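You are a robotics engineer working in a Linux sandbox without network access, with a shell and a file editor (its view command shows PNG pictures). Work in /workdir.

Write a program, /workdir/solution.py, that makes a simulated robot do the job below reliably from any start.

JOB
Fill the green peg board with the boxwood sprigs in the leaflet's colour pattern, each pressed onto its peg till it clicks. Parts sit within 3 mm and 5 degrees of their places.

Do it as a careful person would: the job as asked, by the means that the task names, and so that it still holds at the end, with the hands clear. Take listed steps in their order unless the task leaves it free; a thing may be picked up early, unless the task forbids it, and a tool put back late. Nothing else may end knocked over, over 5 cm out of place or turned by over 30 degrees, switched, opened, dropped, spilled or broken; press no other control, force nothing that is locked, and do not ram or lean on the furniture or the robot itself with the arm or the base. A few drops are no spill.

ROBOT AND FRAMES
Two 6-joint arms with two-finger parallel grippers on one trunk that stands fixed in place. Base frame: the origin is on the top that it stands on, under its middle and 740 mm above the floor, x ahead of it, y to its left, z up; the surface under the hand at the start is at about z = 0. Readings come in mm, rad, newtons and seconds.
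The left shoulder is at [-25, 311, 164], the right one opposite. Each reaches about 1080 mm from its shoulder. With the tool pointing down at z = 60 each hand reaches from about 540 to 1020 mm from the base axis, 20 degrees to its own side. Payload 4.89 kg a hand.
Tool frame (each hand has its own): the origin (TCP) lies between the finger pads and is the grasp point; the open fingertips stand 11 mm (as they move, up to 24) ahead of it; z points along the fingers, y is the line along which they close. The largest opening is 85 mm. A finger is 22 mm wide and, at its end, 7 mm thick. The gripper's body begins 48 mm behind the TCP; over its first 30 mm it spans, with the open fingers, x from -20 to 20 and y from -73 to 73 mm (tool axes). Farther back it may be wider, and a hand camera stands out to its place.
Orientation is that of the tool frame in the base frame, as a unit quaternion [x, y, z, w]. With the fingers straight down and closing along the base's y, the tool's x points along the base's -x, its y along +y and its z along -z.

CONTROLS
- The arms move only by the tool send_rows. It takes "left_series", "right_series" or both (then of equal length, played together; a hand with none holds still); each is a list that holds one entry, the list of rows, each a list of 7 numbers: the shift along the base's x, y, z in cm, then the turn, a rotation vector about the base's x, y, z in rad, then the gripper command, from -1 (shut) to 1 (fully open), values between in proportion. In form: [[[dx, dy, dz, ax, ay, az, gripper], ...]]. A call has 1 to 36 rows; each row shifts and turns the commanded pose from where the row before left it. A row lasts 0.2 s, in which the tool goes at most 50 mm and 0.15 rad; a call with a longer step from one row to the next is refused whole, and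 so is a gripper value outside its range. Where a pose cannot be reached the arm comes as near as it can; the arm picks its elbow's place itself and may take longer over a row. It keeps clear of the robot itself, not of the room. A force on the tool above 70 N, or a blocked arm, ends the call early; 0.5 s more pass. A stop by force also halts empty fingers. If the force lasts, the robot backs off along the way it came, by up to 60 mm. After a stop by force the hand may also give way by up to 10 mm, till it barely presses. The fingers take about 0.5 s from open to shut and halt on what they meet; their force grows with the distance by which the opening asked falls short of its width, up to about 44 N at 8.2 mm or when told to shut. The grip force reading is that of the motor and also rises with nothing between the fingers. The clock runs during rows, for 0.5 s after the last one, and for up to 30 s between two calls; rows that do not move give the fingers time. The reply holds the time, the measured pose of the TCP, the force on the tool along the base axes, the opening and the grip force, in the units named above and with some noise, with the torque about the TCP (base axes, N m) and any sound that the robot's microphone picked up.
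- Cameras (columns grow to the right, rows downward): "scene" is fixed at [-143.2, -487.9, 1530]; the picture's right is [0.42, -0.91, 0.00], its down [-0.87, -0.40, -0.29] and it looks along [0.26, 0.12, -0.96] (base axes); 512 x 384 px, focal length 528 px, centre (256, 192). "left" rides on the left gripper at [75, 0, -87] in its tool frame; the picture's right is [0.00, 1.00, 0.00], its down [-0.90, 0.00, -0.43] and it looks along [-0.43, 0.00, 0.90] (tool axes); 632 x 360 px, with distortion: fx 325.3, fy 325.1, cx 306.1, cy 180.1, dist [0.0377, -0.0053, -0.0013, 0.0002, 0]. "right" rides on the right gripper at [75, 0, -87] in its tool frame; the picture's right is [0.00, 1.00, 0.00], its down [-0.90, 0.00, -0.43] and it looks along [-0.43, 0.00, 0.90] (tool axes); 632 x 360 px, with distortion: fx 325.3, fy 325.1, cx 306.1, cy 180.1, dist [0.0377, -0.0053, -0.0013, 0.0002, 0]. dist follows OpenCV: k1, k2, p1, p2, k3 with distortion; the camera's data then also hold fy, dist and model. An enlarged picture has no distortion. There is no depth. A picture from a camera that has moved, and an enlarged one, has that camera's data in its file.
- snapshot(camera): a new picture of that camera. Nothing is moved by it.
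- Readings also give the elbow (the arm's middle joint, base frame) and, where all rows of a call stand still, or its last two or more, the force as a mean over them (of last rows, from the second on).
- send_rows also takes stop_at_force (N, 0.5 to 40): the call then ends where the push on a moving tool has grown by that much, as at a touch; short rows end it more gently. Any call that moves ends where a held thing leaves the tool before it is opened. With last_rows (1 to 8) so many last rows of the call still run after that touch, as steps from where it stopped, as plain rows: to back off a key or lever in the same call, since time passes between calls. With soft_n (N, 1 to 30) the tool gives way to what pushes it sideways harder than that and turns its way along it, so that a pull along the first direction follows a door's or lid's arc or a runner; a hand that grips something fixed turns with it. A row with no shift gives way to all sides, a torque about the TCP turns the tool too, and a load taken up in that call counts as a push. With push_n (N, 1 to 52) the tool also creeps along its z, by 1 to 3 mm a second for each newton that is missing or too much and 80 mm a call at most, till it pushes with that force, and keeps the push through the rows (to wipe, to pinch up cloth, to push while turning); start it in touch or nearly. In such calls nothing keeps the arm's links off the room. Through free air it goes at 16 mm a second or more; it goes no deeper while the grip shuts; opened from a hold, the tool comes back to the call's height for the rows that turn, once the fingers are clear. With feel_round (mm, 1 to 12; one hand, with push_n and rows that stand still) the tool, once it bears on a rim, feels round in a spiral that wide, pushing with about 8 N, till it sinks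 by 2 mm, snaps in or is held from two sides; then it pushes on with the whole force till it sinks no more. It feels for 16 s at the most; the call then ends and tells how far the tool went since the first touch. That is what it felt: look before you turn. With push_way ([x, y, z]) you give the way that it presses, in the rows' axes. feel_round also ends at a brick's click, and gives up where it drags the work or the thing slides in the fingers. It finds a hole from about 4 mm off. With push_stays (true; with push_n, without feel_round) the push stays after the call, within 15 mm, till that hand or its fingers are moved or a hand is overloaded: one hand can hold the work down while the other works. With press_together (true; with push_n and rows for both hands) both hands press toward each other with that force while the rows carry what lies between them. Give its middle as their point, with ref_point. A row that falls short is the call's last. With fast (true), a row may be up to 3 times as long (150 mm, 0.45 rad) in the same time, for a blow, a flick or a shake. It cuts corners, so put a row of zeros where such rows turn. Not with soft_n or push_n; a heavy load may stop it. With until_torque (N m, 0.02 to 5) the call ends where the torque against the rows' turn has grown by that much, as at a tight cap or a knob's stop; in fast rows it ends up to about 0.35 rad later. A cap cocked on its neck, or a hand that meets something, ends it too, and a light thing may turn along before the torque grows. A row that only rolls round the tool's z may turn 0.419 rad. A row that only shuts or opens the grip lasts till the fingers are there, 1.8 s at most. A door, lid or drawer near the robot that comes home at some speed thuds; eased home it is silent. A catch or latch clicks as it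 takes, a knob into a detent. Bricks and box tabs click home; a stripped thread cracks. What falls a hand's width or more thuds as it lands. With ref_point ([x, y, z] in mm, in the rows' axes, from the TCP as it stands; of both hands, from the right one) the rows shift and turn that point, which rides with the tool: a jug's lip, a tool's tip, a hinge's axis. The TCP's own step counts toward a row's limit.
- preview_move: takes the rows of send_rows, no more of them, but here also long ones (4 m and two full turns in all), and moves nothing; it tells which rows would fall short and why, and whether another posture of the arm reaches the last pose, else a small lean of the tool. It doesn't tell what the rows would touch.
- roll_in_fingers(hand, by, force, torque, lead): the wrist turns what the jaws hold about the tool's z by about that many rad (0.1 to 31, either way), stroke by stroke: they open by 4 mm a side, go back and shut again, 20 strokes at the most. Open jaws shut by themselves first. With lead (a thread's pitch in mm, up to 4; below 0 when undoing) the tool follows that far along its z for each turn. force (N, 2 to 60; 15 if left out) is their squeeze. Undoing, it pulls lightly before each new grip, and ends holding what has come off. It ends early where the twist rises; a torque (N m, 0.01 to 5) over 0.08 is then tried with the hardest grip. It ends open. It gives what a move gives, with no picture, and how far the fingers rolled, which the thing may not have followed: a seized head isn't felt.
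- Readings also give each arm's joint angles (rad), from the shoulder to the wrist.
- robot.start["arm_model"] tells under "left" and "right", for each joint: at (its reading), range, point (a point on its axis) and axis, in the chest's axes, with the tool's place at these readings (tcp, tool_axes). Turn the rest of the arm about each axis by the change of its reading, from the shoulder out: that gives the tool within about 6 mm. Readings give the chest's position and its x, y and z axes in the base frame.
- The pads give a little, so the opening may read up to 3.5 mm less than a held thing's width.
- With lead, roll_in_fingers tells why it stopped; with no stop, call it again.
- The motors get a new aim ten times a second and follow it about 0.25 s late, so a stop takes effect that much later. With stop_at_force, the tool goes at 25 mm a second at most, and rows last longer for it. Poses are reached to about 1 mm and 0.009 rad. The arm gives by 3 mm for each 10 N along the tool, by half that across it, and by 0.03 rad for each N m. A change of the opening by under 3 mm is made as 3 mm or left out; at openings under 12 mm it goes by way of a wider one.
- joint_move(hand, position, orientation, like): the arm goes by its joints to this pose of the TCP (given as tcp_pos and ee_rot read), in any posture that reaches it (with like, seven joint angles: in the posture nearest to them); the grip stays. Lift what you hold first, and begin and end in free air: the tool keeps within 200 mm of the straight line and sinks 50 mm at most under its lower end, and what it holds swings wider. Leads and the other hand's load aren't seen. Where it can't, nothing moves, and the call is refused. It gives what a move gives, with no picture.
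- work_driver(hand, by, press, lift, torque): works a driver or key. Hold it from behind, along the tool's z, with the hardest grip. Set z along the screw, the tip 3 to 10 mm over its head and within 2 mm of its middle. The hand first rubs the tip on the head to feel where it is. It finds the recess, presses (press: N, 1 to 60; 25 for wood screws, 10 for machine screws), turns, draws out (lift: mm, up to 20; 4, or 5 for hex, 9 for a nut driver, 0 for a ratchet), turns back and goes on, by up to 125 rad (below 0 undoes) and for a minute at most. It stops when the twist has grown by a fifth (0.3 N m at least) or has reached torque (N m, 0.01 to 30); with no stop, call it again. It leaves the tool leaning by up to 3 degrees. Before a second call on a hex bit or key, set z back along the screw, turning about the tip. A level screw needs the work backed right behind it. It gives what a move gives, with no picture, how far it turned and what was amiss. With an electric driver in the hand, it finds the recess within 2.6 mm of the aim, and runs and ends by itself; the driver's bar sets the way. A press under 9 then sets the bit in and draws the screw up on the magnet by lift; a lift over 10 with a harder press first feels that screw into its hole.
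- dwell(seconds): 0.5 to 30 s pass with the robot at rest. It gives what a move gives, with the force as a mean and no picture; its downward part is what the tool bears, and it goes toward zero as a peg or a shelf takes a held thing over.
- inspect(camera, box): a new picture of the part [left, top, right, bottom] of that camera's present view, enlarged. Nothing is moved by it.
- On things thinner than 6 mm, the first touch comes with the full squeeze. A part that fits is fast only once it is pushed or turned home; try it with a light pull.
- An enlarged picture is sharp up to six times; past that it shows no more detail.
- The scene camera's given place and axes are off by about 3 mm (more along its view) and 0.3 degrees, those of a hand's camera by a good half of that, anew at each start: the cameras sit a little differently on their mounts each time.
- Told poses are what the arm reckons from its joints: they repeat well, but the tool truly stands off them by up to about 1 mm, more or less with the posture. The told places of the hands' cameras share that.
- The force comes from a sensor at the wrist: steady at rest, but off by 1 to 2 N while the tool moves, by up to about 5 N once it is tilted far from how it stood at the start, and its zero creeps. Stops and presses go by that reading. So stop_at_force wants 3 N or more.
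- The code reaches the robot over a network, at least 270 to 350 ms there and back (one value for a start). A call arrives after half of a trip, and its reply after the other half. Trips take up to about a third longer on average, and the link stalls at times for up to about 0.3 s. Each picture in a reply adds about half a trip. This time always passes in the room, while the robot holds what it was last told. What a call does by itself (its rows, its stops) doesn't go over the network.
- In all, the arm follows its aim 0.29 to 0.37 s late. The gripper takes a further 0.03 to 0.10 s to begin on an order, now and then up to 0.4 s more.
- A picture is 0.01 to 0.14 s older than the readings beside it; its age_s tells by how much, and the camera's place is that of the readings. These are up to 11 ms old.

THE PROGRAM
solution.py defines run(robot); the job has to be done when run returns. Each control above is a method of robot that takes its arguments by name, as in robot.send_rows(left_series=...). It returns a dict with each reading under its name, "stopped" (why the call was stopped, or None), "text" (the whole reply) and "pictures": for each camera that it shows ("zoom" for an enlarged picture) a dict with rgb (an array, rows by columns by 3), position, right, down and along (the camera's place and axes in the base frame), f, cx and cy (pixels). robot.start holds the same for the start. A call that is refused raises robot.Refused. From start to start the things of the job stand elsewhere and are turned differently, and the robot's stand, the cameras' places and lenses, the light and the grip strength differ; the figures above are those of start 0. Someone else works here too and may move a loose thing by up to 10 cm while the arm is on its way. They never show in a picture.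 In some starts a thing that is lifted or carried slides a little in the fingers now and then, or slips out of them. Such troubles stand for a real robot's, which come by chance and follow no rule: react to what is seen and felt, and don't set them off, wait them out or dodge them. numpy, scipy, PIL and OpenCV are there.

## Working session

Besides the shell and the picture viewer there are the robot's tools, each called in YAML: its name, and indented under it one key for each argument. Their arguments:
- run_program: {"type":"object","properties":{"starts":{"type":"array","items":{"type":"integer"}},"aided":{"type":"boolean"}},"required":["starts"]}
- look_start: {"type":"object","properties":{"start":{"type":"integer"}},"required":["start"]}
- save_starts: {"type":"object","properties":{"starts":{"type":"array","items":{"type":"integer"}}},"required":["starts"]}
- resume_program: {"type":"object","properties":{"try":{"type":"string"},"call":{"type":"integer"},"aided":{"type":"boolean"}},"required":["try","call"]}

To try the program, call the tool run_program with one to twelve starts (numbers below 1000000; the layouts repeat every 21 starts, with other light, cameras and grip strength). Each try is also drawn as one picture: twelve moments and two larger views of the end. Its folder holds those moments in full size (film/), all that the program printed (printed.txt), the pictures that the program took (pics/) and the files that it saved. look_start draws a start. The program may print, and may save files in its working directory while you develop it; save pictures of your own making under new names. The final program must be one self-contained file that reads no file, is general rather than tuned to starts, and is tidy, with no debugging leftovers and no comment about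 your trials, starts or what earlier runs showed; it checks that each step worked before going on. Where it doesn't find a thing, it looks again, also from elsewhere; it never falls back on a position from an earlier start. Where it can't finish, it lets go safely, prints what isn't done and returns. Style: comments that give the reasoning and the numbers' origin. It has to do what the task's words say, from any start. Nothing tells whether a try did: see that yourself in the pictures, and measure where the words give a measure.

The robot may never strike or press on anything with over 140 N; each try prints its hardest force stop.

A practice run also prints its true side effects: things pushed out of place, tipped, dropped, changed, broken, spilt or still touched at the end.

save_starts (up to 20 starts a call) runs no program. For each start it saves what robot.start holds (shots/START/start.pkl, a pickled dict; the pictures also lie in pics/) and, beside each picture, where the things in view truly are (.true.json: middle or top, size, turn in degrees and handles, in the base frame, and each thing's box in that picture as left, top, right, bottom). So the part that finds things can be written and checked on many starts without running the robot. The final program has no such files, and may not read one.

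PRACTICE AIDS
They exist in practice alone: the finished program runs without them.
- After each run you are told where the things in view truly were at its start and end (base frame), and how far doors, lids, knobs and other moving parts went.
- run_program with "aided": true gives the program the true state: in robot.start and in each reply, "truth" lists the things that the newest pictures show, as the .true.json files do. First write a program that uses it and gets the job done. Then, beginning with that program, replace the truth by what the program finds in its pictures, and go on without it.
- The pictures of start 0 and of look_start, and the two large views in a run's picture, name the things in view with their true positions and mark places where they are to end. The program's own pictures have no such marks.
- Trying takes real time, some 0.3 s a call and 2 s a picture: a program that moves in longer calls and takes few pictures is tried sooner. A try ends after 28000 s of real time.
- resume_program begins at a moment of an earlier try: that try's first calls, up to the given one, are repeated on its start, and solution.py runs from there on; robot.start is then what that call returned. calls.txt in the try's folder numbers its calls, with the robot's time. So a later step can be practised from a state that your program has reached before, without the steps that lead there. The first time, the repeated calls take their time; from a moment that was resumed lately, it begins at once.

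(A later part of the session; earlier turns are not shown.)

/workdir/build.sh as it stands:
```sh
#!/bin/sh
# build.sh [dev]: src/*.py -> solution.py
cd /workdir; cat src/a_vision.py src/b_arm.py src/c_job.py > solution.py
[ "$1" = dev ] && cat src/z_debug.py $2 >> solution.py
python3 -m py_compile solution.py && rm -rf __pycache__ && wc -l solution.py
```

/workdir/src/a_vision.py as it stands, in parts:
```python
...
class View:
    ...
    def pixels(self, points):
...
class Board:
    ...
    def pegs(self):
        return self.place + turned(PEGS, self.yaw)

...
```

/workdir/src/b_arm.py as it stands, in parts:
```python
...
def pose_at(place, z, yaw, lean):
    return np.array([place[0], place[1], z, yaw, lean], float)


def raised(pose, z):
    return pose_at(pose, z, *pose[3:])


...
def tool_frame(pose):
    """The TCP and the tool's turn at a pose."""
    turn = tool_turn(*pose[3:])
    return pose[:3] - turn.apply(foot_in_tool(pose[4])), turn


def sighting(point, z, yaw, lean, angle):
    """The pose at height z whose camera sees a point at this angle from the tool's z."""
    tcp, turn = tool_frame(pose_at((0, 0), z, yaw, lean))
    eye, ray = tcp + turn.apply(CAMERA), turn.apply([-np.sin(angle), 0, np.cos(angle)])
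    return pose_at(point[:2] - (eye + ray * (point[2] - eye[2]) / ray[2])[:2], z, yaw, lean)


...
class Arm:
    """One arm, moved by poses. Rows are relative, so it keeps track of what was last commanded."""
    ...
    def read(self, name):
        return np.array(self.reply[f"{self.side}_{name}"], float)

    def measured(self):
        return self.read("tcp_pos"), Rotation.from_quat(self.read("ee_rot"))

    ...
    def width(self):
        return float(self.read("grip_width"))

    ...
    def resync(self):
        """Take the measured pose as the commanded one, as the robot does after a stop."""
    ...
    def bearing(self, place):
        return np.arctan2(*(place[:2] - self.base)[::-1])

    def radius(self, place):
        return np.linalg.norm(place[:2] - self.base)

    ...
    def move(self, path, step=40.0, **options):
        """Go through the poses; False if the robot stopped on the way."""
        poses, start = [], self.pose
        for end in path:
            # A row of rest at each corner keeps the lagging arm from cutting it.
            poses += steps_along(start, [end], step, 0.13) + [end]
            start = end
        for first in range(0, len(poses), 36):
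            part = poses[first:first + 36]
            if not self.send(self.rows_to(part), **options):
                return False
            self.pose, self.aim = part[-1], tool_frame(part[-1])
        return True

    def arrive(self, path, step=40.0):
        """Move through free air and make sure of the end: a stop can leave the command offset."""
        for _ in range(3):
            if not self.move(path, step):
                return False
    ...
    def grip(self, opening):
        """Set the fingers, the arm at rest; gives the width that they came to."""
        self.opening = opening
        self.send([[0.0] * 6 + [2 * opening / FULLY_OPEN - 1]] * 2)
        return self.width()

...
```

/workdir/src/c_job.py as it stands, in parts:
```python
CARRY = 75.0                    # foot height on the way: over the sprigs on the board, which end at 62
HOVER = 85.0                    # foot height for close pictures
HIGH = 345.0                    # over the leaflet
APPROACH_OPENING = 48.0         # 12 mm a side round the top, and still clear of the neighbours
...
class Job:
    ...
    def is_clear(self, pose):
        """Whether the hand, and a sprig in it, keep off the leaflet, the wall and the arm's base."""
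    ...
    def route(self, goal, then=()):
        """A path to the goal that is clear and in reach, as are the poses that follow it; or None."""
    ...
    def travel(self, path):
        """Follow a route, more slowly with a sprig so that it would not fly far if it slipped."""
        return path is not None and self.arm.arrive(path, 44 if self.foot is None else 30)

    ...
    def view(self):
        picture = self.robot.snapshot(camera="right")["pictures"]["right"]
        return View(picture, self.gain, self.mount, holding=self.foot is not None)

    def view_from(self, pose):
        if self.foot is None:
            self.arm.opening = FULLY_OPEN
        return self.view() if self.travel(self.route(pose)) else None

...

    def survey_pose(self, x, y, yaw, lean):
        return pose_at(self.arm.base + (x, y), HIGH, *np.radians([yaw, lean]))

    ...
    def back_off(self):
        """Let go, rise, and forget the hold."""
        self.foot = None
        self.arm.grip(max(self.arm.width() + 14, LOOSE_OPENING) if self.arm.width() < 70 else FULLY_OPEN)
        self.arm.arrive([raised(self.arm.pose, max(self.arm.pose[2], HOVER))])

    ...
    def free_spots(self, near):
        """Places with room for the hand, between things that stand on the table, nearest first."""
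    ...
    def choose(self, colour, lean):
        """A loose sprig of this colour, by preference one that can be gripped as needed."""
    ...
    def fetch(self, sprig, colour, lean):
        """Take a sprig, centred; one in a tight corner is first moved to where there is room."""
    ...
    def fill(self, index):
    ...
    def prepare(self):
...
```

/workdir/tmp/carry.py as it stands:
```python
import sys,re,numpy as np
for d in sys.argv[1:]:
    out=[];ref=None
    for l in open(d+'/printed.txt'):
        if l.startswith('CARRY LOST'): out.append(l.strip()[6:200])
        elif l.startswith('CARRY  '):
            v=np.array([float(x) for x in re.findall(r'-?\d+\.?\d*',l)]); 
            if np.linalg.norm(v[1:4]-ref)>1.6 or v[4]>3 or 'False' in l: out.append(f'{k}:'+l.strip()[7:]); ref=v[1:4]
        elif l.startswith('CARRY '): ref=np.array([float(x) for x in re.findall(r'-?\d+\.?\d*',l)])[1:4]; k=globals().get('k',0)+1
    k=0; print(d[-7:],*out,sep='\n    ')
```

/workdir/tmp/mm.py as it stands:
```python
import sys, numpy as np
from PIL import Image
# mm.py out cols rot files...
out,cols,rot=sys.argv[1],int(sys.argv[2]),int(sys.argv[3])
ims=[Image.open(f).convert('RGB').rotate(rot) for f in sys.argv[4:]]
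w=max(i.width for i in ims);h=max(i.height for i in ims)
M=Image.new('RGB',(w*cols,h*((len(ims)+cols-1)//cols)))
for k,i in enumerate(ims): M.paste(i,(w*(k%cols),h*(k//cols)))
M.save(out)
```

```bash
cd /workdir && cat > tmp/ed.py <<'E'
def sub(f,a,b):
    s=open(f).read(); assert s.count(a)==1,(f,a[:80],s.count(a)); open(f,'w').write(s.replace(a,b))
def block(f,start,end,new):
    s=open(f).read(); assert s.count(start)==1,(start,s.count(start)); i=s.index(start); j=s.index(end,i+1) if end else len(s); open(f,'w').write(s[:i]+new+s[j:])
V,A,J='/workdir/src/a_vision.py','/workdir/src/b_arm.py','/workdir/src/c_job.py'
E
cat > tmp/e1.py <<'E'
from ed import *
sub(A,'''            self.pose, self.aim = part[-1], tool_frame(part[-1])
        return True
''','''            self.pose, self.aim = part[-1], tool_frame(part[-1])
            # An arm that can't reach a pose ends short without a word. Under load it gives 0.3 mm/N.
            if np.linalg.norm(self.measured()[0] - self.aim[0]) > 8 + 0.4 * np.linalg.norm(self.read("wrist_force")):
                self.resync()
                return False
        return True
''')
E
python3 tmp/e1.py
cat > tmp/x2.py <<'E'
def _things(r): return [t for t in (r['truth']['things'] if isinstance(r['truth'],dict) else r['truth']) if t['name']=='boxwood sprig']
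def _work(self):
    arm=self.arm
    left = Arm(self.robot, "left")
    left.arrive([raised(left.pose, HIGH), pose_at(left.base + (340, 30), HIGH, 0, 0)]); arm.arrive([raised(self.arm.pose, HIGH)])
    S=[np.array(t['centre'][:2]) for t in _things(self.robot.start)]
    S=[p for p in S if arm.radius(p)>290 and 240<p[0]<520 and p[1]<-560]
    for p in (S*9)[:24]:
        arm.opening=APPROACH_OPENING; y=arm.bearing(p)
        g=pose_at(p,0,y,0); arm.arrive([raised(g,CARRY)])
        t=min(_things(arm.reply),key=lambda t:np.linalg.norm(t['centre'][:2]-p)); g=pose_at(t['centre'],0,y,0)
        if t['tilt']>5 or t['centre'][2]>25 or np.linalg.norm(g[:2]-p)>20: continue
        arm.move([raised(g,22)]); arm.move([g],step=8); w=arm.grip(0)
        def rel():
            tcp,turn=arm.measured(); t=min(_things(arm.reply),key=lambda t:np.linalg.norm(t['centre']-tcp)); return turn.inv().apply(t['centre']-tcp).round(1),t['tilt'],t['centre']
        print('CARRY',w,*rel())
        far=pose_at((350,-400),CARRY,0.1,0)
        for path in ([raised(g,CARRY),far],[far,raised(g,CARRY)]):
            ok=arm.move(path,30); print('CARRY  ',ok,arm.width(),*rel(),arm.sounds)
            if arm.width()<10 or not ok: break
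        if arm.width()<10:
            arm.opening=85; arm.arrive([raised(arm.pose,150)]); self.view(); print('CARRY LOST',[(t['centre'],t['tilt']) for t in _things(arm.reply) if t['tilt']>3 or t['centre'][2]>25])
        elif ok:
            arm.move([raised(g,8),raised(g,rel()[0][2]-33)],step=10); self.back_off()
        else: return
Job.work=_work
E
./build.sh dev tmp/x2.py
```

```text
1091 solution.py
```

run_program:
  starts: [31,33,34,35,36,37]
  aided: true

```text
start 31: the program ran to its end; ended at 536 s after 218 calls; force stops 0; side effects: none; picture: runs/021_start31/film.png
truly, at the start (base frame, mm): boxwood sprig middle [665.0, -674.0, 23.0], turned -101.0 degrees; boxwood sprig middle [454.0, -779.0, 23.0], turned -172.0 degrees; boxwood sprig middle [199.0, -722.0, 23.0], turned 11.0 degrees; boxwood sprig middle [251.0, 78.0, 23.0], turned -124.0 degrees; boxwood sprig middle [453.0, -694.0, 23.0], turned 143.0 degrees; boxwood sprig middle [360.0, -688.0, 23.0], turned -6.0 degrees; boxwood sprig middle [305.0, -799.0, 23.0], turned 163.0 degrees; boxwood sprig middle [574.0, -703.0, 23.0], turned -77.0 degrees; boxwood sprig middle [158.0, -640.0, 23.0], turned 1.0 degrees; boxwood sprig middle [340.0, -609.0, 23.0], turned 85.0 degrees; boxwood sprig middle [331.0, 44.0, 23.0], turned -89.0 degrees; boxwood sprig middle [526.0, -814.0, 23.0], turned 0.0 degrees; boxwood sprig middle [237.0, -638.0, 23.0], turned 97.0 degrees; boxwood sprig middle [460.0, -264.0, 23.0], turned 41.0 degrees; boxwood sprig middle [187.0, -53.0, 23.0], turned -73.0 degrees; fabric paint jar middle [114.0, -1060.0, 24.0], turned -95.0 degrees
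truly, at the end (base frame, mm): boxwood sprig middle [665.0, -674.0, 23.0], turned -101.0 degrees; boxwood sprig middle [455.0, -777.0, 23.0], turned -174.0 degrees; boxwood sprig middle [50.0, -630.0, 23.0], turned -36.0 degrees; boxwood sprig middle [251.0, 78.0, 23.0], turned -124.0 degrees; boxwood sprig middle [454.0, -695.0, 23.0], turned 145.0 degrees; boxwood sprig middle [362.0, -687.0, 23.0], turned -5.0 degrees; boxwood sprig middle [306.0, -799.0, 23.0], turned 162.0 degrees; boxwood sprig middle [574.0, -703.0, 23.0], turned -77.0 degrees; boxwood sprig middle [341.0, -609.0, 23.0], turned 84.0 degrees; boxwood sprig middle [331.0, 44.0, 23.0], turned -89.0 degrees; boxwood sprig middle [526.0, -814.0, 23.0], turned 0.0 degrees; boxwood sprig middle [237.0, -638.0, 23.0], turned 97.0 degrees; boxwood sprig middle [460.0, -264.0, 23.0], turned 41.0 degrees; fabric paint jar middle [89.0, -990.0, 24.0], turned -120.0 degrees; fabric paint jar middle [114.0, -1060.0, 24.0], turned -95.0 degrees; peg board middle [324.0, -445.0, 14.0], turned -90.0 degrees

start 33: the program ran to its end; ended at 549 s after 218 calls; force stops 0; side effects: none; picture: runs/021_start33/film.png
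truly, at the start (base frame, mm): boxwood sprig middle [537.0, -644.0, 23.0], turned 122.0 degrees; boxwood sprig middle [426.0, -806.0, 23.0], turned -8.0 degrees; boxwood sprig middle [134.0, -60.0, 23.0], turned 101.0 degrees; boxwood sprig middle [340.0, -627.0, 23.0], turned 18.0 degrees; boxwood sprig middle [338.0, -817.0, 23.0], turned 119.0 degrees; boxwood sprig middle [319.0, 22.0, 23.0], turned 77.0 degrees; boxwood sprig middle [441.0, -626.0, 23.0], turned -57.0 degrees; boxwood sprig middle [404.0, -726.0, 23.0], turned -59.0 degrees; boxwood sprig middle [130.0, -733.0, 23.0], turned 6.0 degrees; boxwood sprig middle [665.0, -816.0, 23.0], turned -104.0 degrees; boxwood sprig middle [321.0, -735.0, 23.0], turned -73.0 degrees; boxwood sprig middle [234.0, -782.0, 23.0], turned -166.0 degrees; boxwood sprig middle [227.0, 34.0, 23.0], turned 111.0 degrees; boxwood sprig middle [509.0, -837.0, 23.0], turned 108.0 degrees; boxwood sprig middle [107.0, -558.0, 23.0], turned 164.0 degrees; boxwood sprig middle [592.0, -7.0, 23.0], turned 18.0 degrees
truly, at the end (base frame, mm): boxwood sprig middle [537.0, -644.0, 23.0], turned 122.0 degrees; boxwood sprig middle [424.0, -806.0, 23.0], turned -8.0 degrees; boxwood sprig middle [134.0, -60.0, 23.0], turned 101.0 degrees; boxwood sprig middle [340.0, -627.0, 23.0], turned 18.0 degrees; boxwood sprig middle [340.0, -817.0, 23.0], turned 124.0 degrees; boxwood sprig middle [319.0, 22.0, 23.0], turned 77.0 degrees; boxwood sprig middle [441.0, -626.0, 23.0], turned -60.0 degrees; boxwood sprig middle [405.0, -726.0, 23.0], turned -58.0 degrees; boxwood sprig middle [130.0, -733.0, 23.0], turned 6.0 degrees; boxwood sprig middle [665.0, -816.0, 23.0], turned -104.0 degrees; boxwood sprig middle [321.0, -734.0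, 23.0], turned -74.0 degrees; boxwood sprig middle [234.0, -782.0, 23.0], turned -166.0 degrees; boxwood sprig middle [227.0, 34.0, 23.0], turned 111.0 degrees; boxwood sprig middle [508.0, -838.0, 23.0], turned 105.0 degrees; boxwood sprig middle [107.0, -558.0, 23.0], turned 164.0 degrees; boxwood sprig middle [592.0, -7.0, 23.0], turned 18.0 degrees

start 34: the program ran to its end; ended at 527 s after 216 calls; force stops 0; side effects: none; picture: runs/021_start34/film.png
truly, at the start (base frame, mm): boxwood sprig middle [417.0, -624.0, 23.0], turned -173.0 degrees; boxwood sprig middle [441.0, -792.0, 23.0], turned -9.0 degrees; boxwood sprig middle [115.0, -2.0, 23.0], turned 103.0 degrees; boxwood sprig middle [109.0, -677.0, 23.0], turned -121.0 degrees; boxwood sprig middle [186.0, -643.0, 23.0], turned -96.0 degrees; boxwood sprig middle [475.0, 15.0, 23.0], turned -168.0 degrees; boxwood sprig middle [545.0, -711.0, 23.0], turned 90.0 degrees; boxwood sprig middle [80.0, -765.0, 23.0], turned 36.0 degrees; boxwood sprig middle [364.0, -826.0, 23.0], turned -25.0 degrees; boxwood sprig middle [457.0, -714.0, 23.0], turned -56.0 degrees; boxwood sprig middle [360.0, -714.0, 23.0], turned 141.0 degrees; boxwood sprig middle [235.0, -727.0, 23.0], turned -122.0 degrees; boxwood sprig middle [655.0, -692.0, 23.0], turned -58.0 degrees; boxwood sprig middle [270.0, -625.0, 23.0], turned 102.0 degrees; boxwood sprig middle [407.0, -250.0, 23.0], turned -72.0 degrees; boxwood sprig middle [84.0, -205.0, 23.0], turned 164.0 degrees
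truly, at the end (base frame, mm): boxwood sprig middle [415.0, -626.0, 23.0], turned -173.0 degrees; boxwood sprig middle [440.0, -792.0, 23.0], turned -9.0 degrees; boxwood sprig middle [115.0, -2.0, 23.0], turned 103.0 degrees; boxwood sprig middle [109.0, -677.0, 23.0], turned -121.0 degrees; boxwood sprig middle [186.0, -643.0, 23.0], turned -96.0 degrees; boxwood sprig middle [475.0, 15.0, 23.0], turned -168.0 degrees; boxwood sprig middle [545.0, -711.0, 23.0], turned 90.0 degrees; boxwood sprig middle [80.0, -765.0, 23.0], turned 36.0 degrees; boxwood sprig middle [364.0, -826.0, 23.0], turned -20.0 degrees; boxwood sprig middle [350.0, -401.0, 39.0], turned -25.0 degrees; boxwood sprig middle [360.0, -714.0, 23.0], turned 136.0 degrees; boxwood sprig middle [235.0, -727.0, 23.0], turned -122.0 degrees; boxwood sprig middle [655.0, -692.0, 23.0], turned -58.0 degrees; boxwood sprig middle [270.0, -625.0, 23.0], turned 100.0 degrees; boxwood sprig middle [407.0, -250.0, 23.0], turned -72.0 degrees; boxwood sprig middle [84.0, -205.0, 23.0], turned 164.0 degrees

start 35: the program ran to its end; ended at 437 s after 182 calls; force stops 0; side effects: none; picture: runs/021_start35/film.png
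truly, at the start (base frame, mm): boxwood sprig middle [316.0, -825.0, 23.0], turned -71.0 degrees; boxwood sprig middle [499.0, -769.0, 23.0], turned 102.0 degrees; boxwood sprig middle [432.0, 5.0, 23.0], turned -39.0 degrees; boxwood sprig middle [381.0, -630.0, 23.0], turned 22.0 degrees; boxwood sprig middle [264.0, -742.0, 23.0], turned -121.0 degrees; boxwood sprig middle [274.0, -58.0, 23.0], turned 41.0 degrees; boxwood sprig middle [501.0, -631.0, 23.0], turned 134.0 degrees; boxwood sprig middle [598.0, -689.0, 23.0], turned 114.0 degrees; boxwood sprig middle [373.0, -707.0, 23.0], turned 88.0 degrees; boxwood sprig middle [415.0, -789.0, 23.0], turned -98.0 degrees; boxwood sprig middle [176.0, -810.0, 23.0], turned 90.0 degrees; boxwood sprig middle [132.0, -693.0, 23.0], turned -134.0 degrees; boxwood sprig middle [397.0, -256.0, 23.0], turned -37.0 degrees; boxwood sprig middle [610.0, -784.0, 23.0], turned -116.0 degrees; boxwood sprig middle [156.0, -233.0, 23.0], turned -31.0 degrees; boxwood sprig middle [314.0, -135.0, 23.0], turned 176.0 degrees
truly, at the end (base frame, mm): boxwood sprig middle [314.0, -820.0, 23.0], turned -58.0 degrees; boxwood sprig middle [501.0, -766.0, 23.0], turned 105.0 degrees; boxwood sprig middle [432.0, 5.0, 23.0], turned -39.0 degrees; boxwood sprig middle [450.0, -636.0, 23.0], turned 24.0 degrees; boxwood sprig middle [364.0, -786.0, 21.0], turned -99.0 degrees; boxwood sprig middle [274.0, -58.0, 23.0], turned 41.0 degrees; boxwood sprig middle [503.0, -629.0, 23.0], turned 127.0 degrees; boxwood sprig middle [598.0, -689.0, 23.0], turned 114.0 degrees; boxwood sprig middle [353.0, -716.0, 24.0], turned 120.0 degrees; boxwood sprig middle [417.0, -788.0, 23.0], turned -96.0 degrees; boxwood sprig middle [176.0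, -810.0, 23.0], turned 90.0 degrees; boxwood sprig middle [132.0, -693.0, 23.0], turned -134.0 degrees; boxwood sprig middle [397.0, -256.0, 23.0], turned -37.0 degrees; boxwood sprig middle [156.0, -233.0, 23.0], turned -31.0 degrees; boxwood sprig middle [314.0, -135.0, 23.0], turned 176.0 degrees; boxwood sprig middle [313.0, -236.0, 23.0], turned 107.0 degrees

start 36: the program ran to its end; ended at 533 s after 218 calls; force stops 0; side effects: none; picture: runs/021_start36/film.png
truly, at the start (base frame, mm): boxwood sprig middle [432.0, -628.0, 23.0], turned -78.0 degrees; boxwood sprig middle [615.0, -700.0, 23.0], turned 107.0 degrees; boxwood sprig middle [404.0, -12.0, 23.0], turned 180.0 degrees; boxwood sprig middle [344.0, -630.0, 23.0], turned 23.0 degrees; boxwood sprig middle [264.0, -693.0, 23.0], turned -106.0 degrees; boxwood sprig middle [210.0, -201.0, 23.0], turned 24.0 degrees; boxwood sprig middle [263.0, -612.0, 23.0], turned -90.0 degrees; boxwood sprig middle [424.0, -710.0, 23.0], turned -52.0 degrees; boxwood sprig middle [368.0, -801.0, 23.0], turned 86.0 degrees; boxwood sprig middle [517.0, -730.0, 23.0], turned 49.0 degrees; boxwood sprig middle [344.0, -710.0, 23.0], turned 144.0 degrees; boxwood sprig middle [140.0, -834.0, 23.0], turned -129.0 degrees; boxwood sprig middle [351.0, -241.0, 23.0], turned -84.0 degrees; boxwood sprig middle [566.0, -812.0, 23.0], turned -102.0 degrees; boxwood sprig middle [100.0, -689.0, 23.0], turned 157.0 degrees; boxwood sprig middle [131.0, 91.0, 23.0], turned 59.0 degrees
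truly, at the end (base frame, mm): boxwood sprig middle [431.0, -629.0, 23.0], turned -75.0 degrees; boxwood sprig middle [615.0, -700.0, 23.0], turned 107.0 degrees; boxwood sprig middle [404.0, -12.0, 23.0], turned 180.0 degrees; boxwood sprig middle [345.0, -631.0, 23.0], turned 25.0 degrees; boxwood sprig middle [264.0, -693.0, 23.0], turned -106.0 degrees; boxwood sprig middle [263.0, -612.0, 23.0], turned -90.0 degrees; boxwood sprig middle [423.0, -712.0, 23.0], turned -51.0 degrees; boxwood sprig middle [368.0, -801.0, 23.0], turned 93.0 degrees; boxwood sprig middle [517.0, -731.0, 23.0], turned 48.0 degrees; boxwood sprig middle [344.0, -711.0, 23.0], turned 142.0 degrees; boxwood sprig middle [140.0, -834.0, 23.0], turned -129.0 degrees; boxwood sprig middle [351.0, -241.0, 23.0], turned -84.0 degrees; boxwood sprig middle [566.0, -812.0, 23.0], turned -102.0 degrees; boxwood sprig middle [100.0, -689.0, 23.0], turned 157.0 degrees; boxwood sprig middle [131.0, 91.0, 23.0], turned 59.0 degrees; boxwood sprig middle [432.0, -234.0, 23.0], turned -94.0 degrees

start 37: the program ran to its end; ended at 537 s after 218 calls; force stops 0; side effects: none; picture: runs/021_start37/film.png
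truly, at the start (base frame, mm): boxwood sprig middle [504.0, -630.0, 23.0], turned -177.0 degrees; boxwood sprig middle [505.0, -799.0, 23.0], turned -175.0 degrees; boxwood sprig middle [418.0, -187.0, 23.0], turned 44.0 degrees; boxwood sprig middle [71.0, -576.0, 23.0], turned -91.0 degrees; boxwood sprig middle [597.0, -801.0, 23.0], turned 152.0 degrees; boxwood sprig middle [148.0, -289.0, 23.0], turned -6.0 degrees; boxwood sprig middle [427.0, -821.0, 23.0], turned 123.0 degrees; boxwood sprig middle [433.0, -621.0, 23.0], turned -101.0 degrees; boxwood sprig middle [264.0, -752.0, 23.0], turned -24.0 degrees; boxwood sprig middle [637.0, -673.0, 23.0], turned -33.0 degrees; boxwood sprig middle [374.0, -714.0, 23.0], turned 168.0 degrees; boxwood sprig middle [168.0, -755.0, 23.0], turned 63.0 degrees; boxwood sprig middle [484.0, -713.0, 23.0], turned -150.0 degrees; boxwood sprig middle [354.0, -629.0, 23.0], turned 65.0 degrees; boxwood sprig middle [219.0, -172.0, 23.0], turned -39.0 degrees; boxwood sprig middle [453.0, -51.0, 23.0], turned -78.0 degrees
truly, at the end (base frame, mm): boxwood sprig middle [504.0, -630.0, 23.0], turned -173.0 degrees; boxwood sprig middle [506.0, -798.0, 23.0], turned -179.0 degrees; boxwood sprig middle [418.0, -187.0, 23.0], turned 44.0 degrees; boxwood sprig middle [71.0, -576.0, 23.0], turned -91.0 degrees; boxwood sprig middle [597.0, -801.0, 23.0], turned 152.0 degrees; boxwood sprig middle [148.0, -289.0, 23.0], turned -6.0 degrees; boxwood sprig middle [427.0, -821.0, 23.0], turned 124.0 degrees; boxwood sprig middle [433.0, -621.0, 23.0], turned -100.0 degrees; boxwood sprig middle [264.0, -752.0, 23.0], turned -23.0 degrees; boxwood sprig middle [637.0, -673.0, 23.0], turned -33.0 degrees; boxwood sprig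 middle [374.0, -714.0, 23.0], turned 173.0 degrees; boxwood sprig middle [168.0, -755.0, 23.0], turned 63.0 degrees; boxwood sprig middle [484.0, -713.0, 23.0], turned -146.0 degrees; boxwood sprig middle [354.0, -629.0, 23.0], turned 75.0 degrees; boxwood sprig middle [453.0, -51.0, 23.0], turned -78.0 degrees; boxwood sprig middle [348.0, -23.0, 23.0], turned 16.0 degrees
```

```bash
cd /workdir; python3 tmp/carry.py runs/021_*; grep -c "^CARRY [0-9]" runs/021_*/printed.txt
```

```text
start31
    8: True 16.3 [ 0.6  0.  40.6] 0 [350.0, -400.0, 91.0]
start33
start34
    13: True 16.8 [-0.3 -0.3 39.3] 0 [416.0, -626.0, 92.0]
    22: False 0.0 [ 0.1 -0.4 92.5] 0 [350.0, -401.0, 39.0]
    LOST [([350.0, -401.0, 39.0], 0)]
    23: True 16.8 [-1.1 -0.2 39.3] 0 [351.0, -399.0, 93.0]
    24: True 16.8 [ 0.4  0.3 37.8] 0 [350.0, -399.0, 94.0]
start35
    10: True 0.0 [-61.1 138.1 109.2] 0 [397.0, -256.0, 23.0]
    LOST []
    11: False 0.0 [-105.7  -11.6  109.7] 0 [318.0, -824.0, 23.0]
    LOST [([357.0, -800.0, 21.0], 126)]
    15: True 16.8 [ 3.  -0.4 35.3] 5 [347.0, -400.0, 96.0]
    15: True 16.8 [ 2.5  0.2 35.5] 5 [317.0, -822.0, 96.0]
start36
start37
runs/021_start31/printed.txt:24
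runs/021_start33/printed.txt:24
runs/021_start34/printed.txt:24
runs/021_start35/printed.txt:20
runs/021_start36/printed.txt:24
runs/021_start37/printed.txt:24
```

```bash
cd /workdir
grep -B7 -A1 "CARRY LOST" runs/021_start35/printed.txt runs/021_start34/printed.txt -h | cut -c1-260; ls runs/021_start35/pics runs/021_start34/pics; python3 tmp/mm.py tmp/a.png 2 180 $(ls runs/021_start35/pics/*right.png | tail -2) $(ls runs/021_start34/pics/*right.png | tail -1)
```

```text
#88 t=215.6 n=14 [349.8, -400.0, 131.5] F [0.0, 0.4, -0.1] T [-0.05, -0.02, 0.01] w 0.0  
  TRUE [397.0, -256.0, 23.0] tilt 0 yaw -37.0
CARRY   True 0.0 [-61.1 138.1 109.2] 0 [397.0, -256.0, 23.0] 
#89 t=217.1 n=3 [350.0, -399.9, 206.3] F [-0.5, 0.4, -0.3] T [-0.05, -0.07, -0.01] w 85.2  
  TRUE [397.0, -256.0, 23.0] tilt 0 yaw -37.0
#90 snapshot
  TRUE [397.0, -256.0, 23.0] tilt 0 yaw -37.0
CARRY LOST []
#91 t=220.8 n=11 [263.8, -741.5, 131.2] F [-0.6, 0.3, 0.0] T [-0.03, -0.07, 0.0] w 48.4  
--
  TRUE [318.0, -824.0, 23.0] tilt 0 yaw -67.0
CARRY   False 0.0 [-105.7  -11.6  109.7] 0 [318.0, -824.0, 23.0] 
#96 t=228.7 n=3 [267.2, -729.5, 206.3] F [-0.6, -0.3, -0.6] T [0.06, -0.08, -0.01] w 85.2  
  TRUE [318.0, -824.0, 23.0] tilt 0 yaw -68.0
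#97 snapshot
  TRUE [318.0, -824.0, 23.0] tilt 0 yaw -68.0
  TILTED [357.0, -800.0, 21.0] 126 -103.0
CARRY LOST [([357.0, -800.0, 21.0], 126)]
#98 t=231.8 n=9 [501.0, -631.0, 131.2] F [-0.5, -0.1, 0.1] T [0.01, -0.07, -0.01] w 48.4  
--
#196 t=481.5 n=17 [349.9, -400.4, 131.5] F [0.6, 0.2, 0.0] T [-0.05, 0.08, 0.0] w 0.0  STOP stopped in row 17 (right hand): the held thing left the tool; the commanded pose is now the measured one
  TRUE [350.0, -401.0, 39.0] tilt 0 yaw -25.0
CARRY   False 0.0 [ 0.1 -0.4 92.5] 0 [350.0, -401.0, 39.0] 
#197 t=483.2 n=3 [349.9, -400.4, 206.3] F [0.5, 0.3, -0.1] T [-0.06, 0.09, -0.02] w 85.1  
  TRUE [350.0, -401.0, 39.0] tilt 0 yaw -25.0
#198 snapshot
  TRUE [350.0, -401.0, 39.0] tilt 0 yaw -25.0
CARRY LOST [([350.0, -401.0, 39.0], 0)]
#199 t=486.8 n=10 [359.9, -713.8, 131.5] F [0.5, 0.5, 0.4] T [-0.1, 0.08, -0.01] w 47.9  
runs/021_start34/pics:
000_left.json
000_left.png
000_right.json
000_right.png
000_scene.json
000_scene.png
241_right.json
241_right.png

runs/021_start35/pics:
000_left.json
000_left.png
000_right.json
000_right.png
000_scene.json
000_scene.png
116_right.json
116_right.png
124_right.json
124_right.png
```

View /workdir/tmp/a.png

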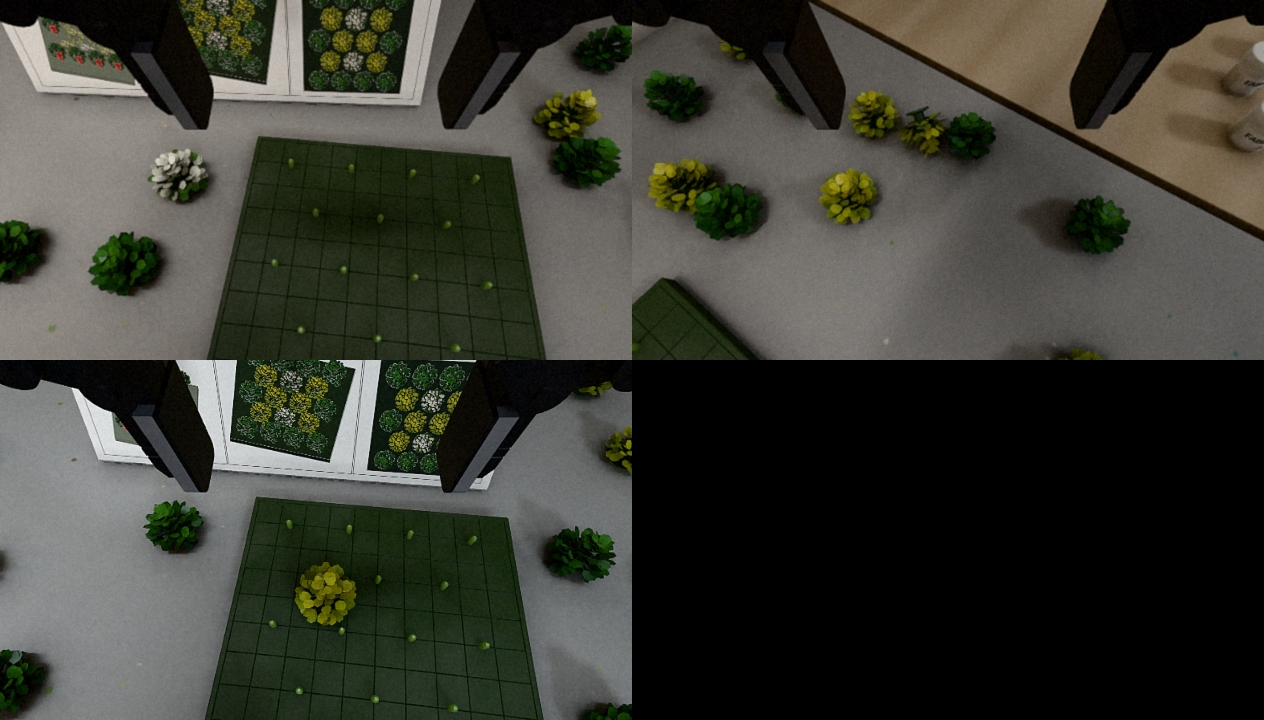

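```bash
cd /workdir && cat > tmp/x3.py <<'E'
import pickle
def _things(r): return [t for t in (r['truth']['things'] if isinstance(r['truth'],dict) else r['truth']) if t['name']=='boxwood sprig']
def _work(self):
    arm=self.arm; arm.opening=85
    t=[t for t in _things(self.robot.start) if t['tilt']>20][0]; print(t)
    p=np.array(t['centre']); b=arm.bearing(p)
    for yaw,lean,ang in ((0,0,18),(0,25,25),(1.2,0,18),(-1.2,0,18),(0,-15,25),(1.5,-15,25)):
        arm.arrive([sighting(p,HOVER,b+yaw,np.radians(lean),np.radians(ang))]); v=self.view()
        c=v.pixels(p); self.robot.inspect(camera='right',box=[int(c[0]-80),int(c[1]-60),int(c[0]+80),int(c[1]+60)])
Job.work=_work
_A=Arm.__init__
def _init(self,robot,side):
    if 'arm_model' not in robot.start: robot.start['arm_model']={'right':{'point':[[60,-420,0]]},'left':{'point':[[60,420,0]]}}
    _A(self,robot,side)
Arm.__init__=_init
E
./build.sh dev tmp/x3.py
```

```text
1080 solution.py
```

resume_program:
  try: "021_start35"
  call: 97
  aided: true

```text
start 35: the program ran to its end; ended at 254 s after 18 calls; force stops 0; side effects: none; picture: runs/022_start35/film.png
truly, at the start (base frame, mm): boxwood sprig middle [316.0, -825.0, 23.0], turned -71.0 degrees; boxwood sprig middle [499.0, -769.0, 23.0], turned 102.0 degrees; boxwood sprig middle [432.0, 5.0, 23.0], turned -39.0 degrees; boxwood sprig middle [381.0, -630.0, 23.0], turned 22.0 degrees; boxwood sprig middle [264.0, -742.0, 23.0], turned -121.0 degrees; boxwood sprig middle [274.0, -58.0, 23.0], turned 41.0 degrees; boxwood sprig middle [501.0, -631.0, 23.0], turned 134.0 degrees; boxwood sprig middle [598.0, -689.0, 23.0], turned 114.0 degrees; boxwood sprig middle [373.0, -707.0, 23.0], turned 88.0 degrees; boxwood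 sprig middle [415.0, -789.0, 23.0], turned -98.0 degrees; boxwood sprig middle [176.0, -810.0, 23.0], turned 90.0 degrees; boxwood sprig middle [132.0, -693.0, 23.0], turned -134.0 degrees; boxwood sprig middle [397.0, -256.0, 23.0], turned -37.0 degrees; boxwood sprig middle [610.0, -784.0, 23.0], turned -116.0 degrees; boxwood sprig middle [156.0, -233.0, 23.0], turned -31.0 degrees; boxwood sprig middle [314.0, -135.0, 23.0], turned 176.0 degrees
truly, at the end (base frame, mm): boxwood sprig middle [318.0, -824.0, 23.0], turned -68.0 degrees; boxwood sprig middle [500.0, -768.0, 23.0], turned 104.0 degrees; boxwood sprig middle [432.0, 5.0, 23.0], turned -39.0 degrees; boxwood sprig middle [450.0, -636.0, 23.0], turned 24.0 degrees; boxwood sprig middle [357.0, -800.0, 21.0], turned -103.0 degrees; boxwood sprig middle [274.0, -58.0, 23.0], turned 41.0 degrees; boxwood sprig middle [502.0, -630.0, 23.0], turned 134.0 degrees; boxwood sprig middle [598.0, -689.0, 23.0], turned 114.0 degrees; boxwood sprig middle [373.0, -706.0, 23.0], turned 89.0 degrees; boxwood sprig middle [415.0, -789.0, 23.0], turned -97.0 degrees; boxwood sprig middle [176.0, -810.0, 23.0], turned 90.0 degrees; boxwood sprig middle [132.0, -693.0, 23.0], turned -134.0 degrees; boxwood sprig middle [397.0, -256.0, 23.0], turned -37.0 degrees; boxwood sprig middle [610.0, -784.0, 23.0], turned -116.0 degrees; boxwood sprig middle [156.0, -233.0, 23.0], turned -31.0 degrees; boxwood sprig middle [314.0, -135.0, 23.0], turned 176.0 degrees
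```

```bash
cd /workdir && d=$(ls -d runs/022*); head -3 $d/printed.txt | cut -c1-700; ls $d/pics | grep png; python3 tmp/mm.py tmp/a.png 3 180 $(ls $d/pics/*zoom*.png)
```

```text
{'name': 'boxwood sprig', 'centre': [357.0, -800.0, 21.0], 'size': [50.0, 50.0, 46.0], 'yaw': -103.0, 'tilt': 126, 'foot_top_z': [-20.0, 62.0]}
#1 t=231.1 n=5 [362.5, -805.8, 141.2] F [-0.2, -0.3, -0.2] T [0.03, -0.03, 0.01] w 85.2  
  TRUE [357.0, -800.0, 21.0] tilt 126 yaw -103.0
125_right.png
127_right.png
128_zoom.png
131_right.png
132_zoom.png
134_right.png
135_zoom.png
137_right.png
138_zoom.png
141_right.png
142_zoom.png
144_right.png
145_zoom.png
```

View /workdir/tmp/a.png

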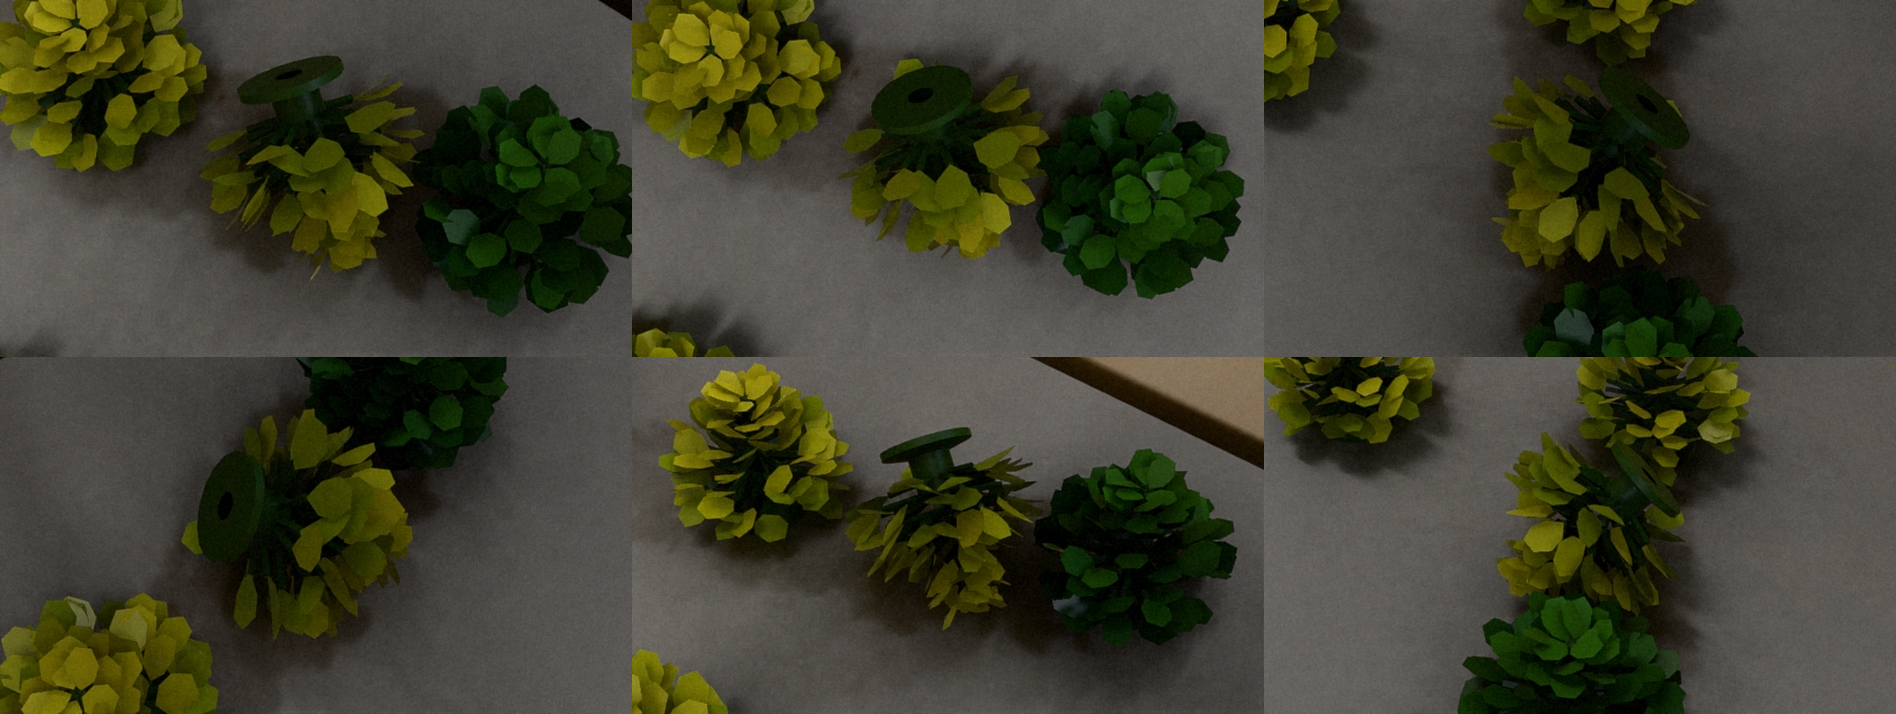

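```bash
cd /workdir
cat > tmp/e2.py <<'E'
from ed import *
sub(J,'''    def survey_pose(self''','''    def views_round(self, point):
        """Slanting pictures of a point from all sides that the hand can get to."""
        poses = (sighting(point, HOVER + 40, self.arm.bearing(point) + yaw, 0, np.radians(30))
                 for yaw in np.radians([-145, -90, -30, 30, 90, 135]))
        views = (self.view_from(pose) for pose in poses if self.is_clear(pose))
        return [view for view in views if view is not None]

    def survey_pose(self''')
E
python3 tmp/e2.py
cat > tmp/x4.py <<'E'
import pickle
def _things(r): return [t for t in (r['truth']['things'] if isinstance(r['truth'],dict) else r['truth']) if t['name']=='boxwood sprig']
def _work(self):
    self.prepare(); arm=self.arm; rng=np.random.default_rng(int(self.robot.start['right_tcp_pos'][2]*10)); out=[]
    def record(colour,at):
        self.foot=None; self.robot.dwell(seconds=2); arm.opening=85; arm.arrive([raised(arm.pose,220)]); r=self.robot.snapshot(camera='right')
        T=[t for t in _things(r)+_things(arm.reply) if all(np.linalg.norm(t['centre'][:2]-p)>14 or t['tilt']>20 for p in [s.place for s in self.sprigs]+list(self.board.pegs()[list(self.filled)])) and all(np.linalg.norm(t['centre'][:2]-o['true']['centre'][:2] if 0 else np.array(t['centre'][:2])-o['true']['centre'][:2])>14 for o in out)]
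        if not T: print('DROP none'); return
        t=min(T,key=lambda t:np.linalg.norm(t['centre'][:2]-at[:2])); print('DROP',colour,at,t)
        vs=self.views_round(np.array(t['centre'])+np.r_[rng.normal(0,10,2),0])
        out.append(dict(colour=colour,true=t,views=[v.picture for v in vs],gain=self.gain,mount=self.mount,board=(self.board.place,self.board.yaw),leaflet=(self.leaflet.place,self.leaflet.yaw),
             loose=[(s.place,s.colour) for s in self.sprigs],planted=[(i,self.pattern[i]) for i in self.filled],others=[(o['true']['centre'],o['colour']) for o in out]))
        pickle.dump(out,open('drops.pkl','wb')); return t
    for k,colour in enumerate(('white','green','yellow','green','white','green')):
        s=self.choose(colour,0)
        if not self.fetch(s,colour,0): continue
        spots=[p for p in self.free_spots(np.array([330,-120])) if all(np.linalg.norm(p-o['true']['centre'][:2])>90 for o in out)]
        for p in spots[:6]:
            pose=pose_at(p,CARRY,arm.bearing(p)+rng.uniform(-.6,.6),np.radians(rng.choice([35,50,62])))
            if self.travel(self.route(pose)): break
        arm.move([raised(pose,rng.uniform(35,75))]); arm.grip(60); t=record(colour,pose)
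    for i in (11,13,8,9,15,16):
        self.fill(i)
    for colour,off in (('yellow',(60,10)),('green',(-30,0)),('green',(-70,35))):
        s=self.choose(colour,0)
        if s is None or not self.fetch(s,colour,0): continue
        pose=pose_at(self.board.place+off,HOVER,0,0.3)
        self.travel(self.route(pose)); arm.grip(60); record(colour,pose)
Job.work=_work
E
./build.sh dev tmp/x4.py
```

```text
1101 solution.py
```

run_program:
  starts: [38,39,40]
  aided: true

```text
start 38: the program ran to its end; ended at 681 s after 380 calls; force stops 0; side effects: none; picture: runs/023_start38/film.png
truly, at the start (base frame, mm): boxwood sprig middle [567.0, -626.0, 23.0], turned -173.0 degrees; boxwood sprig middle [431.0, -798.0, 23.0], turned 141.0 degrees; boxwood sprig middle [382.0, -80.0, 23.0], turned 99.0 degrees; boxwood sprig middle [344.0, -630.0, 23.0], turned 23.0 degrees; boxwood sprig middle [142.0, -642.0, 23.0], turned 83.0 degrees; boxwood sprig middle [466.0, -635.0, 23.0], turned -79.0 degrees; boxwood sprig middle [611.0, -736.0, 23.0], turned -154.0 degrees; boxwood sprig middle [330.0, -813.0, 23.0], turned -45.0 degrees; boxwood sprig middle [521.0, -721.0, 23.0], turned 59.0 degrees; boxwood sprig middle [358.0, -709.0, 23.0], turned 153.0 degrees; boxwood sprig middle [125.0, -726.0, 23.0], turned 2.0 degrees; boxwood sprig middle [489.0, -66.0, 23.0], turned 3.0 degrees; boxwood sprig middle [568.0, -833.0, 23.0], turned -34.0 degrees; boxwood sprig middle [260.0, -702.0, 23.0], turned -14.0 degrees; boxwood sprig middle [232.0, -17.0, 23.0], turned -122.0 degrees; boxwood sprig middle [364.0, -273.0, 23.0], turned -168.0 degrees
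truly, at the end (base frame, mm): boxwood sprig middle [567.0, -626.0, 23.0], turned -173.0 degrees; boxwood sprig middle [431.0, -798.0, 23.0], turned 141.0 degrees; boxwood sprig middle [386.0, -78.0, 23.0], turned 104.0 degrees; boxwood sprig middle [155.0, -491.0, 23.0], turned 153.0 degrees; boxwood sprig middle [277.0, -385.0, 39.0], turned 162.0 degrees; boxwood sprig middle [350.0, -107.0, 21.0], turned 55.0 degrees; boxwood sprig middle [324.0, -414.0, 39.0], turned -50.0 degrees; boxwood sprig middle [611.0, -736.0, 23.0], turned -154.0 degrees; boxwood sprig middle [324.0, -471.0, 39.0], turned 0.0 degrees; boxwood sprig middle [395.0, -378.0, 37.0], turned -99.0 degrees; boxwood sprig middle [358.0, -709.0, 23.0], turned 153.0 degrees; boxwood sprig middle [319.0, -144.0, 21.0], turned -20.0 degrees; boxwood sprig middle [277.0, -499.0, 39.0], turned -9.0 degrees; boxwood sprig middle [230.0, -470.0, 39.0], turned 28.0 degrees; boxwood sprig middle [374.0, -150.0, 21.0], turned -125.0 degrees; boxwood sprig middle [230.0, -413.0, 39.0], turned 168.0 degrees

start 39: the program ran to its end; ended at 930 s after 534 calls; force stops 0; side effects: none; picture: runs/023_start39/film.png
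truly, at the start (base frame, mm): boxwood sprig middle [552.0, -623.0, 23.0], turned -163.0 degrees; boxwood sprig middle [399.0, -789.0, 23.0], turned -21.0 degrees; boxwood sprig middle [332.0, -122.0, 23.0], turned 84.0 degrees; boxwood sprig middle [338.0, -630.0, 23.0], turned 40.0 degrees; boxwood sprig middle [238.0, -636.0, 23.0], turned -154.0 degrees; boxwood sprig middle [251.0, 91.0, 23.0], turned 136.0 degrees; boxwood sprig middle [425.0, -631.0, 23.0], turned -59.0 degrees; boxwood sprig middle [273.0, -835.0, 23.0], turned -147.0 degrees; boxwood sprig middle [459.0, -875.0, 23.0], turned -83.0 degrees; boxwood sprig middle [502.0, -731.0, 23.0], turned 73.0 degrees; boxwood sprig middle [550.0, -829.0, 23.0], turned -128.0 degrees; boxwood sprig middle [91.0, -636.0, 23.0], turned -48.0 degrees; boxwood sprig middle [63.0, -284.0, 23.0], turned 121.0 degrees; boxwood sprig middle [657.0, -689.0, 23.0], turned -139.0 degrees; boxwood sprig middle [249.0, -753.0, 23.0], turned -4.0 degrees; boxwood sprig middle [109.0, -60.0, 23.0], turned 121.0 degrees
truly, at the end (base frame, mm): boxwood sprig middle [552.0, -623.0, 23.0], turned -163.0 degrees; boxwood sprig middle [403.0, 48.0, 21.0], turned 55.0 degrees; boxwood sprig middle [227.0, -419.0, 39.0], turned 82.0 degrees; boxwood sprig middle [275.0, -504.0, 39.0], turned -118.0 degrees; boxwood sprig middle [280.0, -147.0, 21.0], turned 166.0 degrees; boxwood sprig middle [398.0, -95.0, 24.0], turned 59.0 degrees; boxwood sprig middle [273.0, -835.0, 23.0], turned -147.0 degrees; boxwood sprig middle [274.0, -390.0, 39.0], turned -24.0 degrees; boxwood sprig middle [321.0, -418.0, 39.0], turned 110.0 degrees; boxwood sprig middle [373.0, -26.0, 24.0], turned -165.0 degrees; boxwood sprig middle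 [322.0, -475.0, 39.0], turned 22.0 degrees; boxwood sprig middle [398.0, -386.0, 40.0], turned 130.0 degrees; boxwood sprig middle [249.0, -753.0, 23.0], turned -4.0 degrees; boxwood sprig middle [228.0, -476.0, 39.0], turned 27.0 degrees; boxwood sprig middle [501.0, -101.0, 21.0], turned -50.0 degrees; boxwood sprig middle [266.0, -445.0, 40.0], turned 86.0 degrees

start 40: the program ran to its end; ended at 828 s after 456 calls; force stops 0; side effects: none; picture: runs/023_start40/film.png
truly, at the start (base frame, mm): boxwood sprig middle [505.0, -531.0, 23.0], turned -174.0 degrees; boxwood sprig middle [434.0, -694.0, 23.0], turned 112.0 degrees; boxwood sprig middle [457.0, -9.0, 23.0], turned 166.0 degrees; boxwood sprig middle [335.0, -664.0, 23.0], turned -148.0 degrees; boxwood sprig middle [362.0, -4.0, 23.0], turned 166.0 degrees; boxwood sprig middle [422.0, -521.0, 23.0], turned -55.0 degrees; boxwood sprig middle [424.0, -610.0, 23.0], turned -52.0 degrees; boxwood sprig middle [348.0, -755.0, 23.0], turned 155.0 degrees; boxwood sprig middle [625.0, -543.0, 23.0], turned 37.0 degrees; boxwood sprig middle [585.0, -663.0, 23.0], turned 7.0 degrees; boxwood sprig middle [327.0, -140.0, 23.0], turned -80.0 degrees; boxwood sprig middle [521.0, -742.0, 23.0], turned -28.0 degrees; boxwood sprig middle [144.0, -651.0, 23.0], turned -65.0 degrees; boxwood sprig middle [135.0, -260.0, 23.0], turned -137.0 degrees; boxwood sprig middle [427.0, -109.0, 23.0], turned 72.0 degrees; boxwood sprig middle [105.0, -110.0, 23.0], turned 57.0 degrees
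truly, at the end (base frame, mm): boxwood sprig middle [322.0, -187.0, 21.0], turned -14.0 degrees; boxwood sprig middle [457.0, -9.0, 23.0], turned 166.0 degrees; boxwood sprig middle [274.0, -401.0, 39.0], turned -100.0 degrees; boxwood sprig middle [378.0, 51.0, 24.0], turned -158.0 degrees; boxwood sprig middle [274.0, -287.0, 39.0], turned -7.0 degrees; boxwood sprig middle [256.0, -197.0, 21.0], turned 107.0 degrees; boxwood sprig middle [321.0, -316.0, 39.0], turned -134.0 degrees; boxwood sprig middle [396.0, -254.0, 37.0], turned -37.0 degrees; boxwood sprig middle [308.0, -100.0, 24.0], turned 108.0 degrees; boxwood sprig middle [321.0, -373.0, 39.0], turned -113.0 degrees; boxwood sprig middle [329.0, -141.0, 24.0], turned -77.0 degrees; boxwood sprig middle [360.0, -106.0, 21.0], turned -74.0 degrees; boxwood sprig middle [227.0, -373.0, 39.0], turned 23.0 degrees; boxwood sprig middle [135.0, -260.0, 23.0], turned -137.0 degrees; boxwood sprig middle [227.0, -316.0, 39.0], turned 64.0 degrees; boxwood sprig middle [324.0, -241.0, 40.0], turned -7.0 degrees
```

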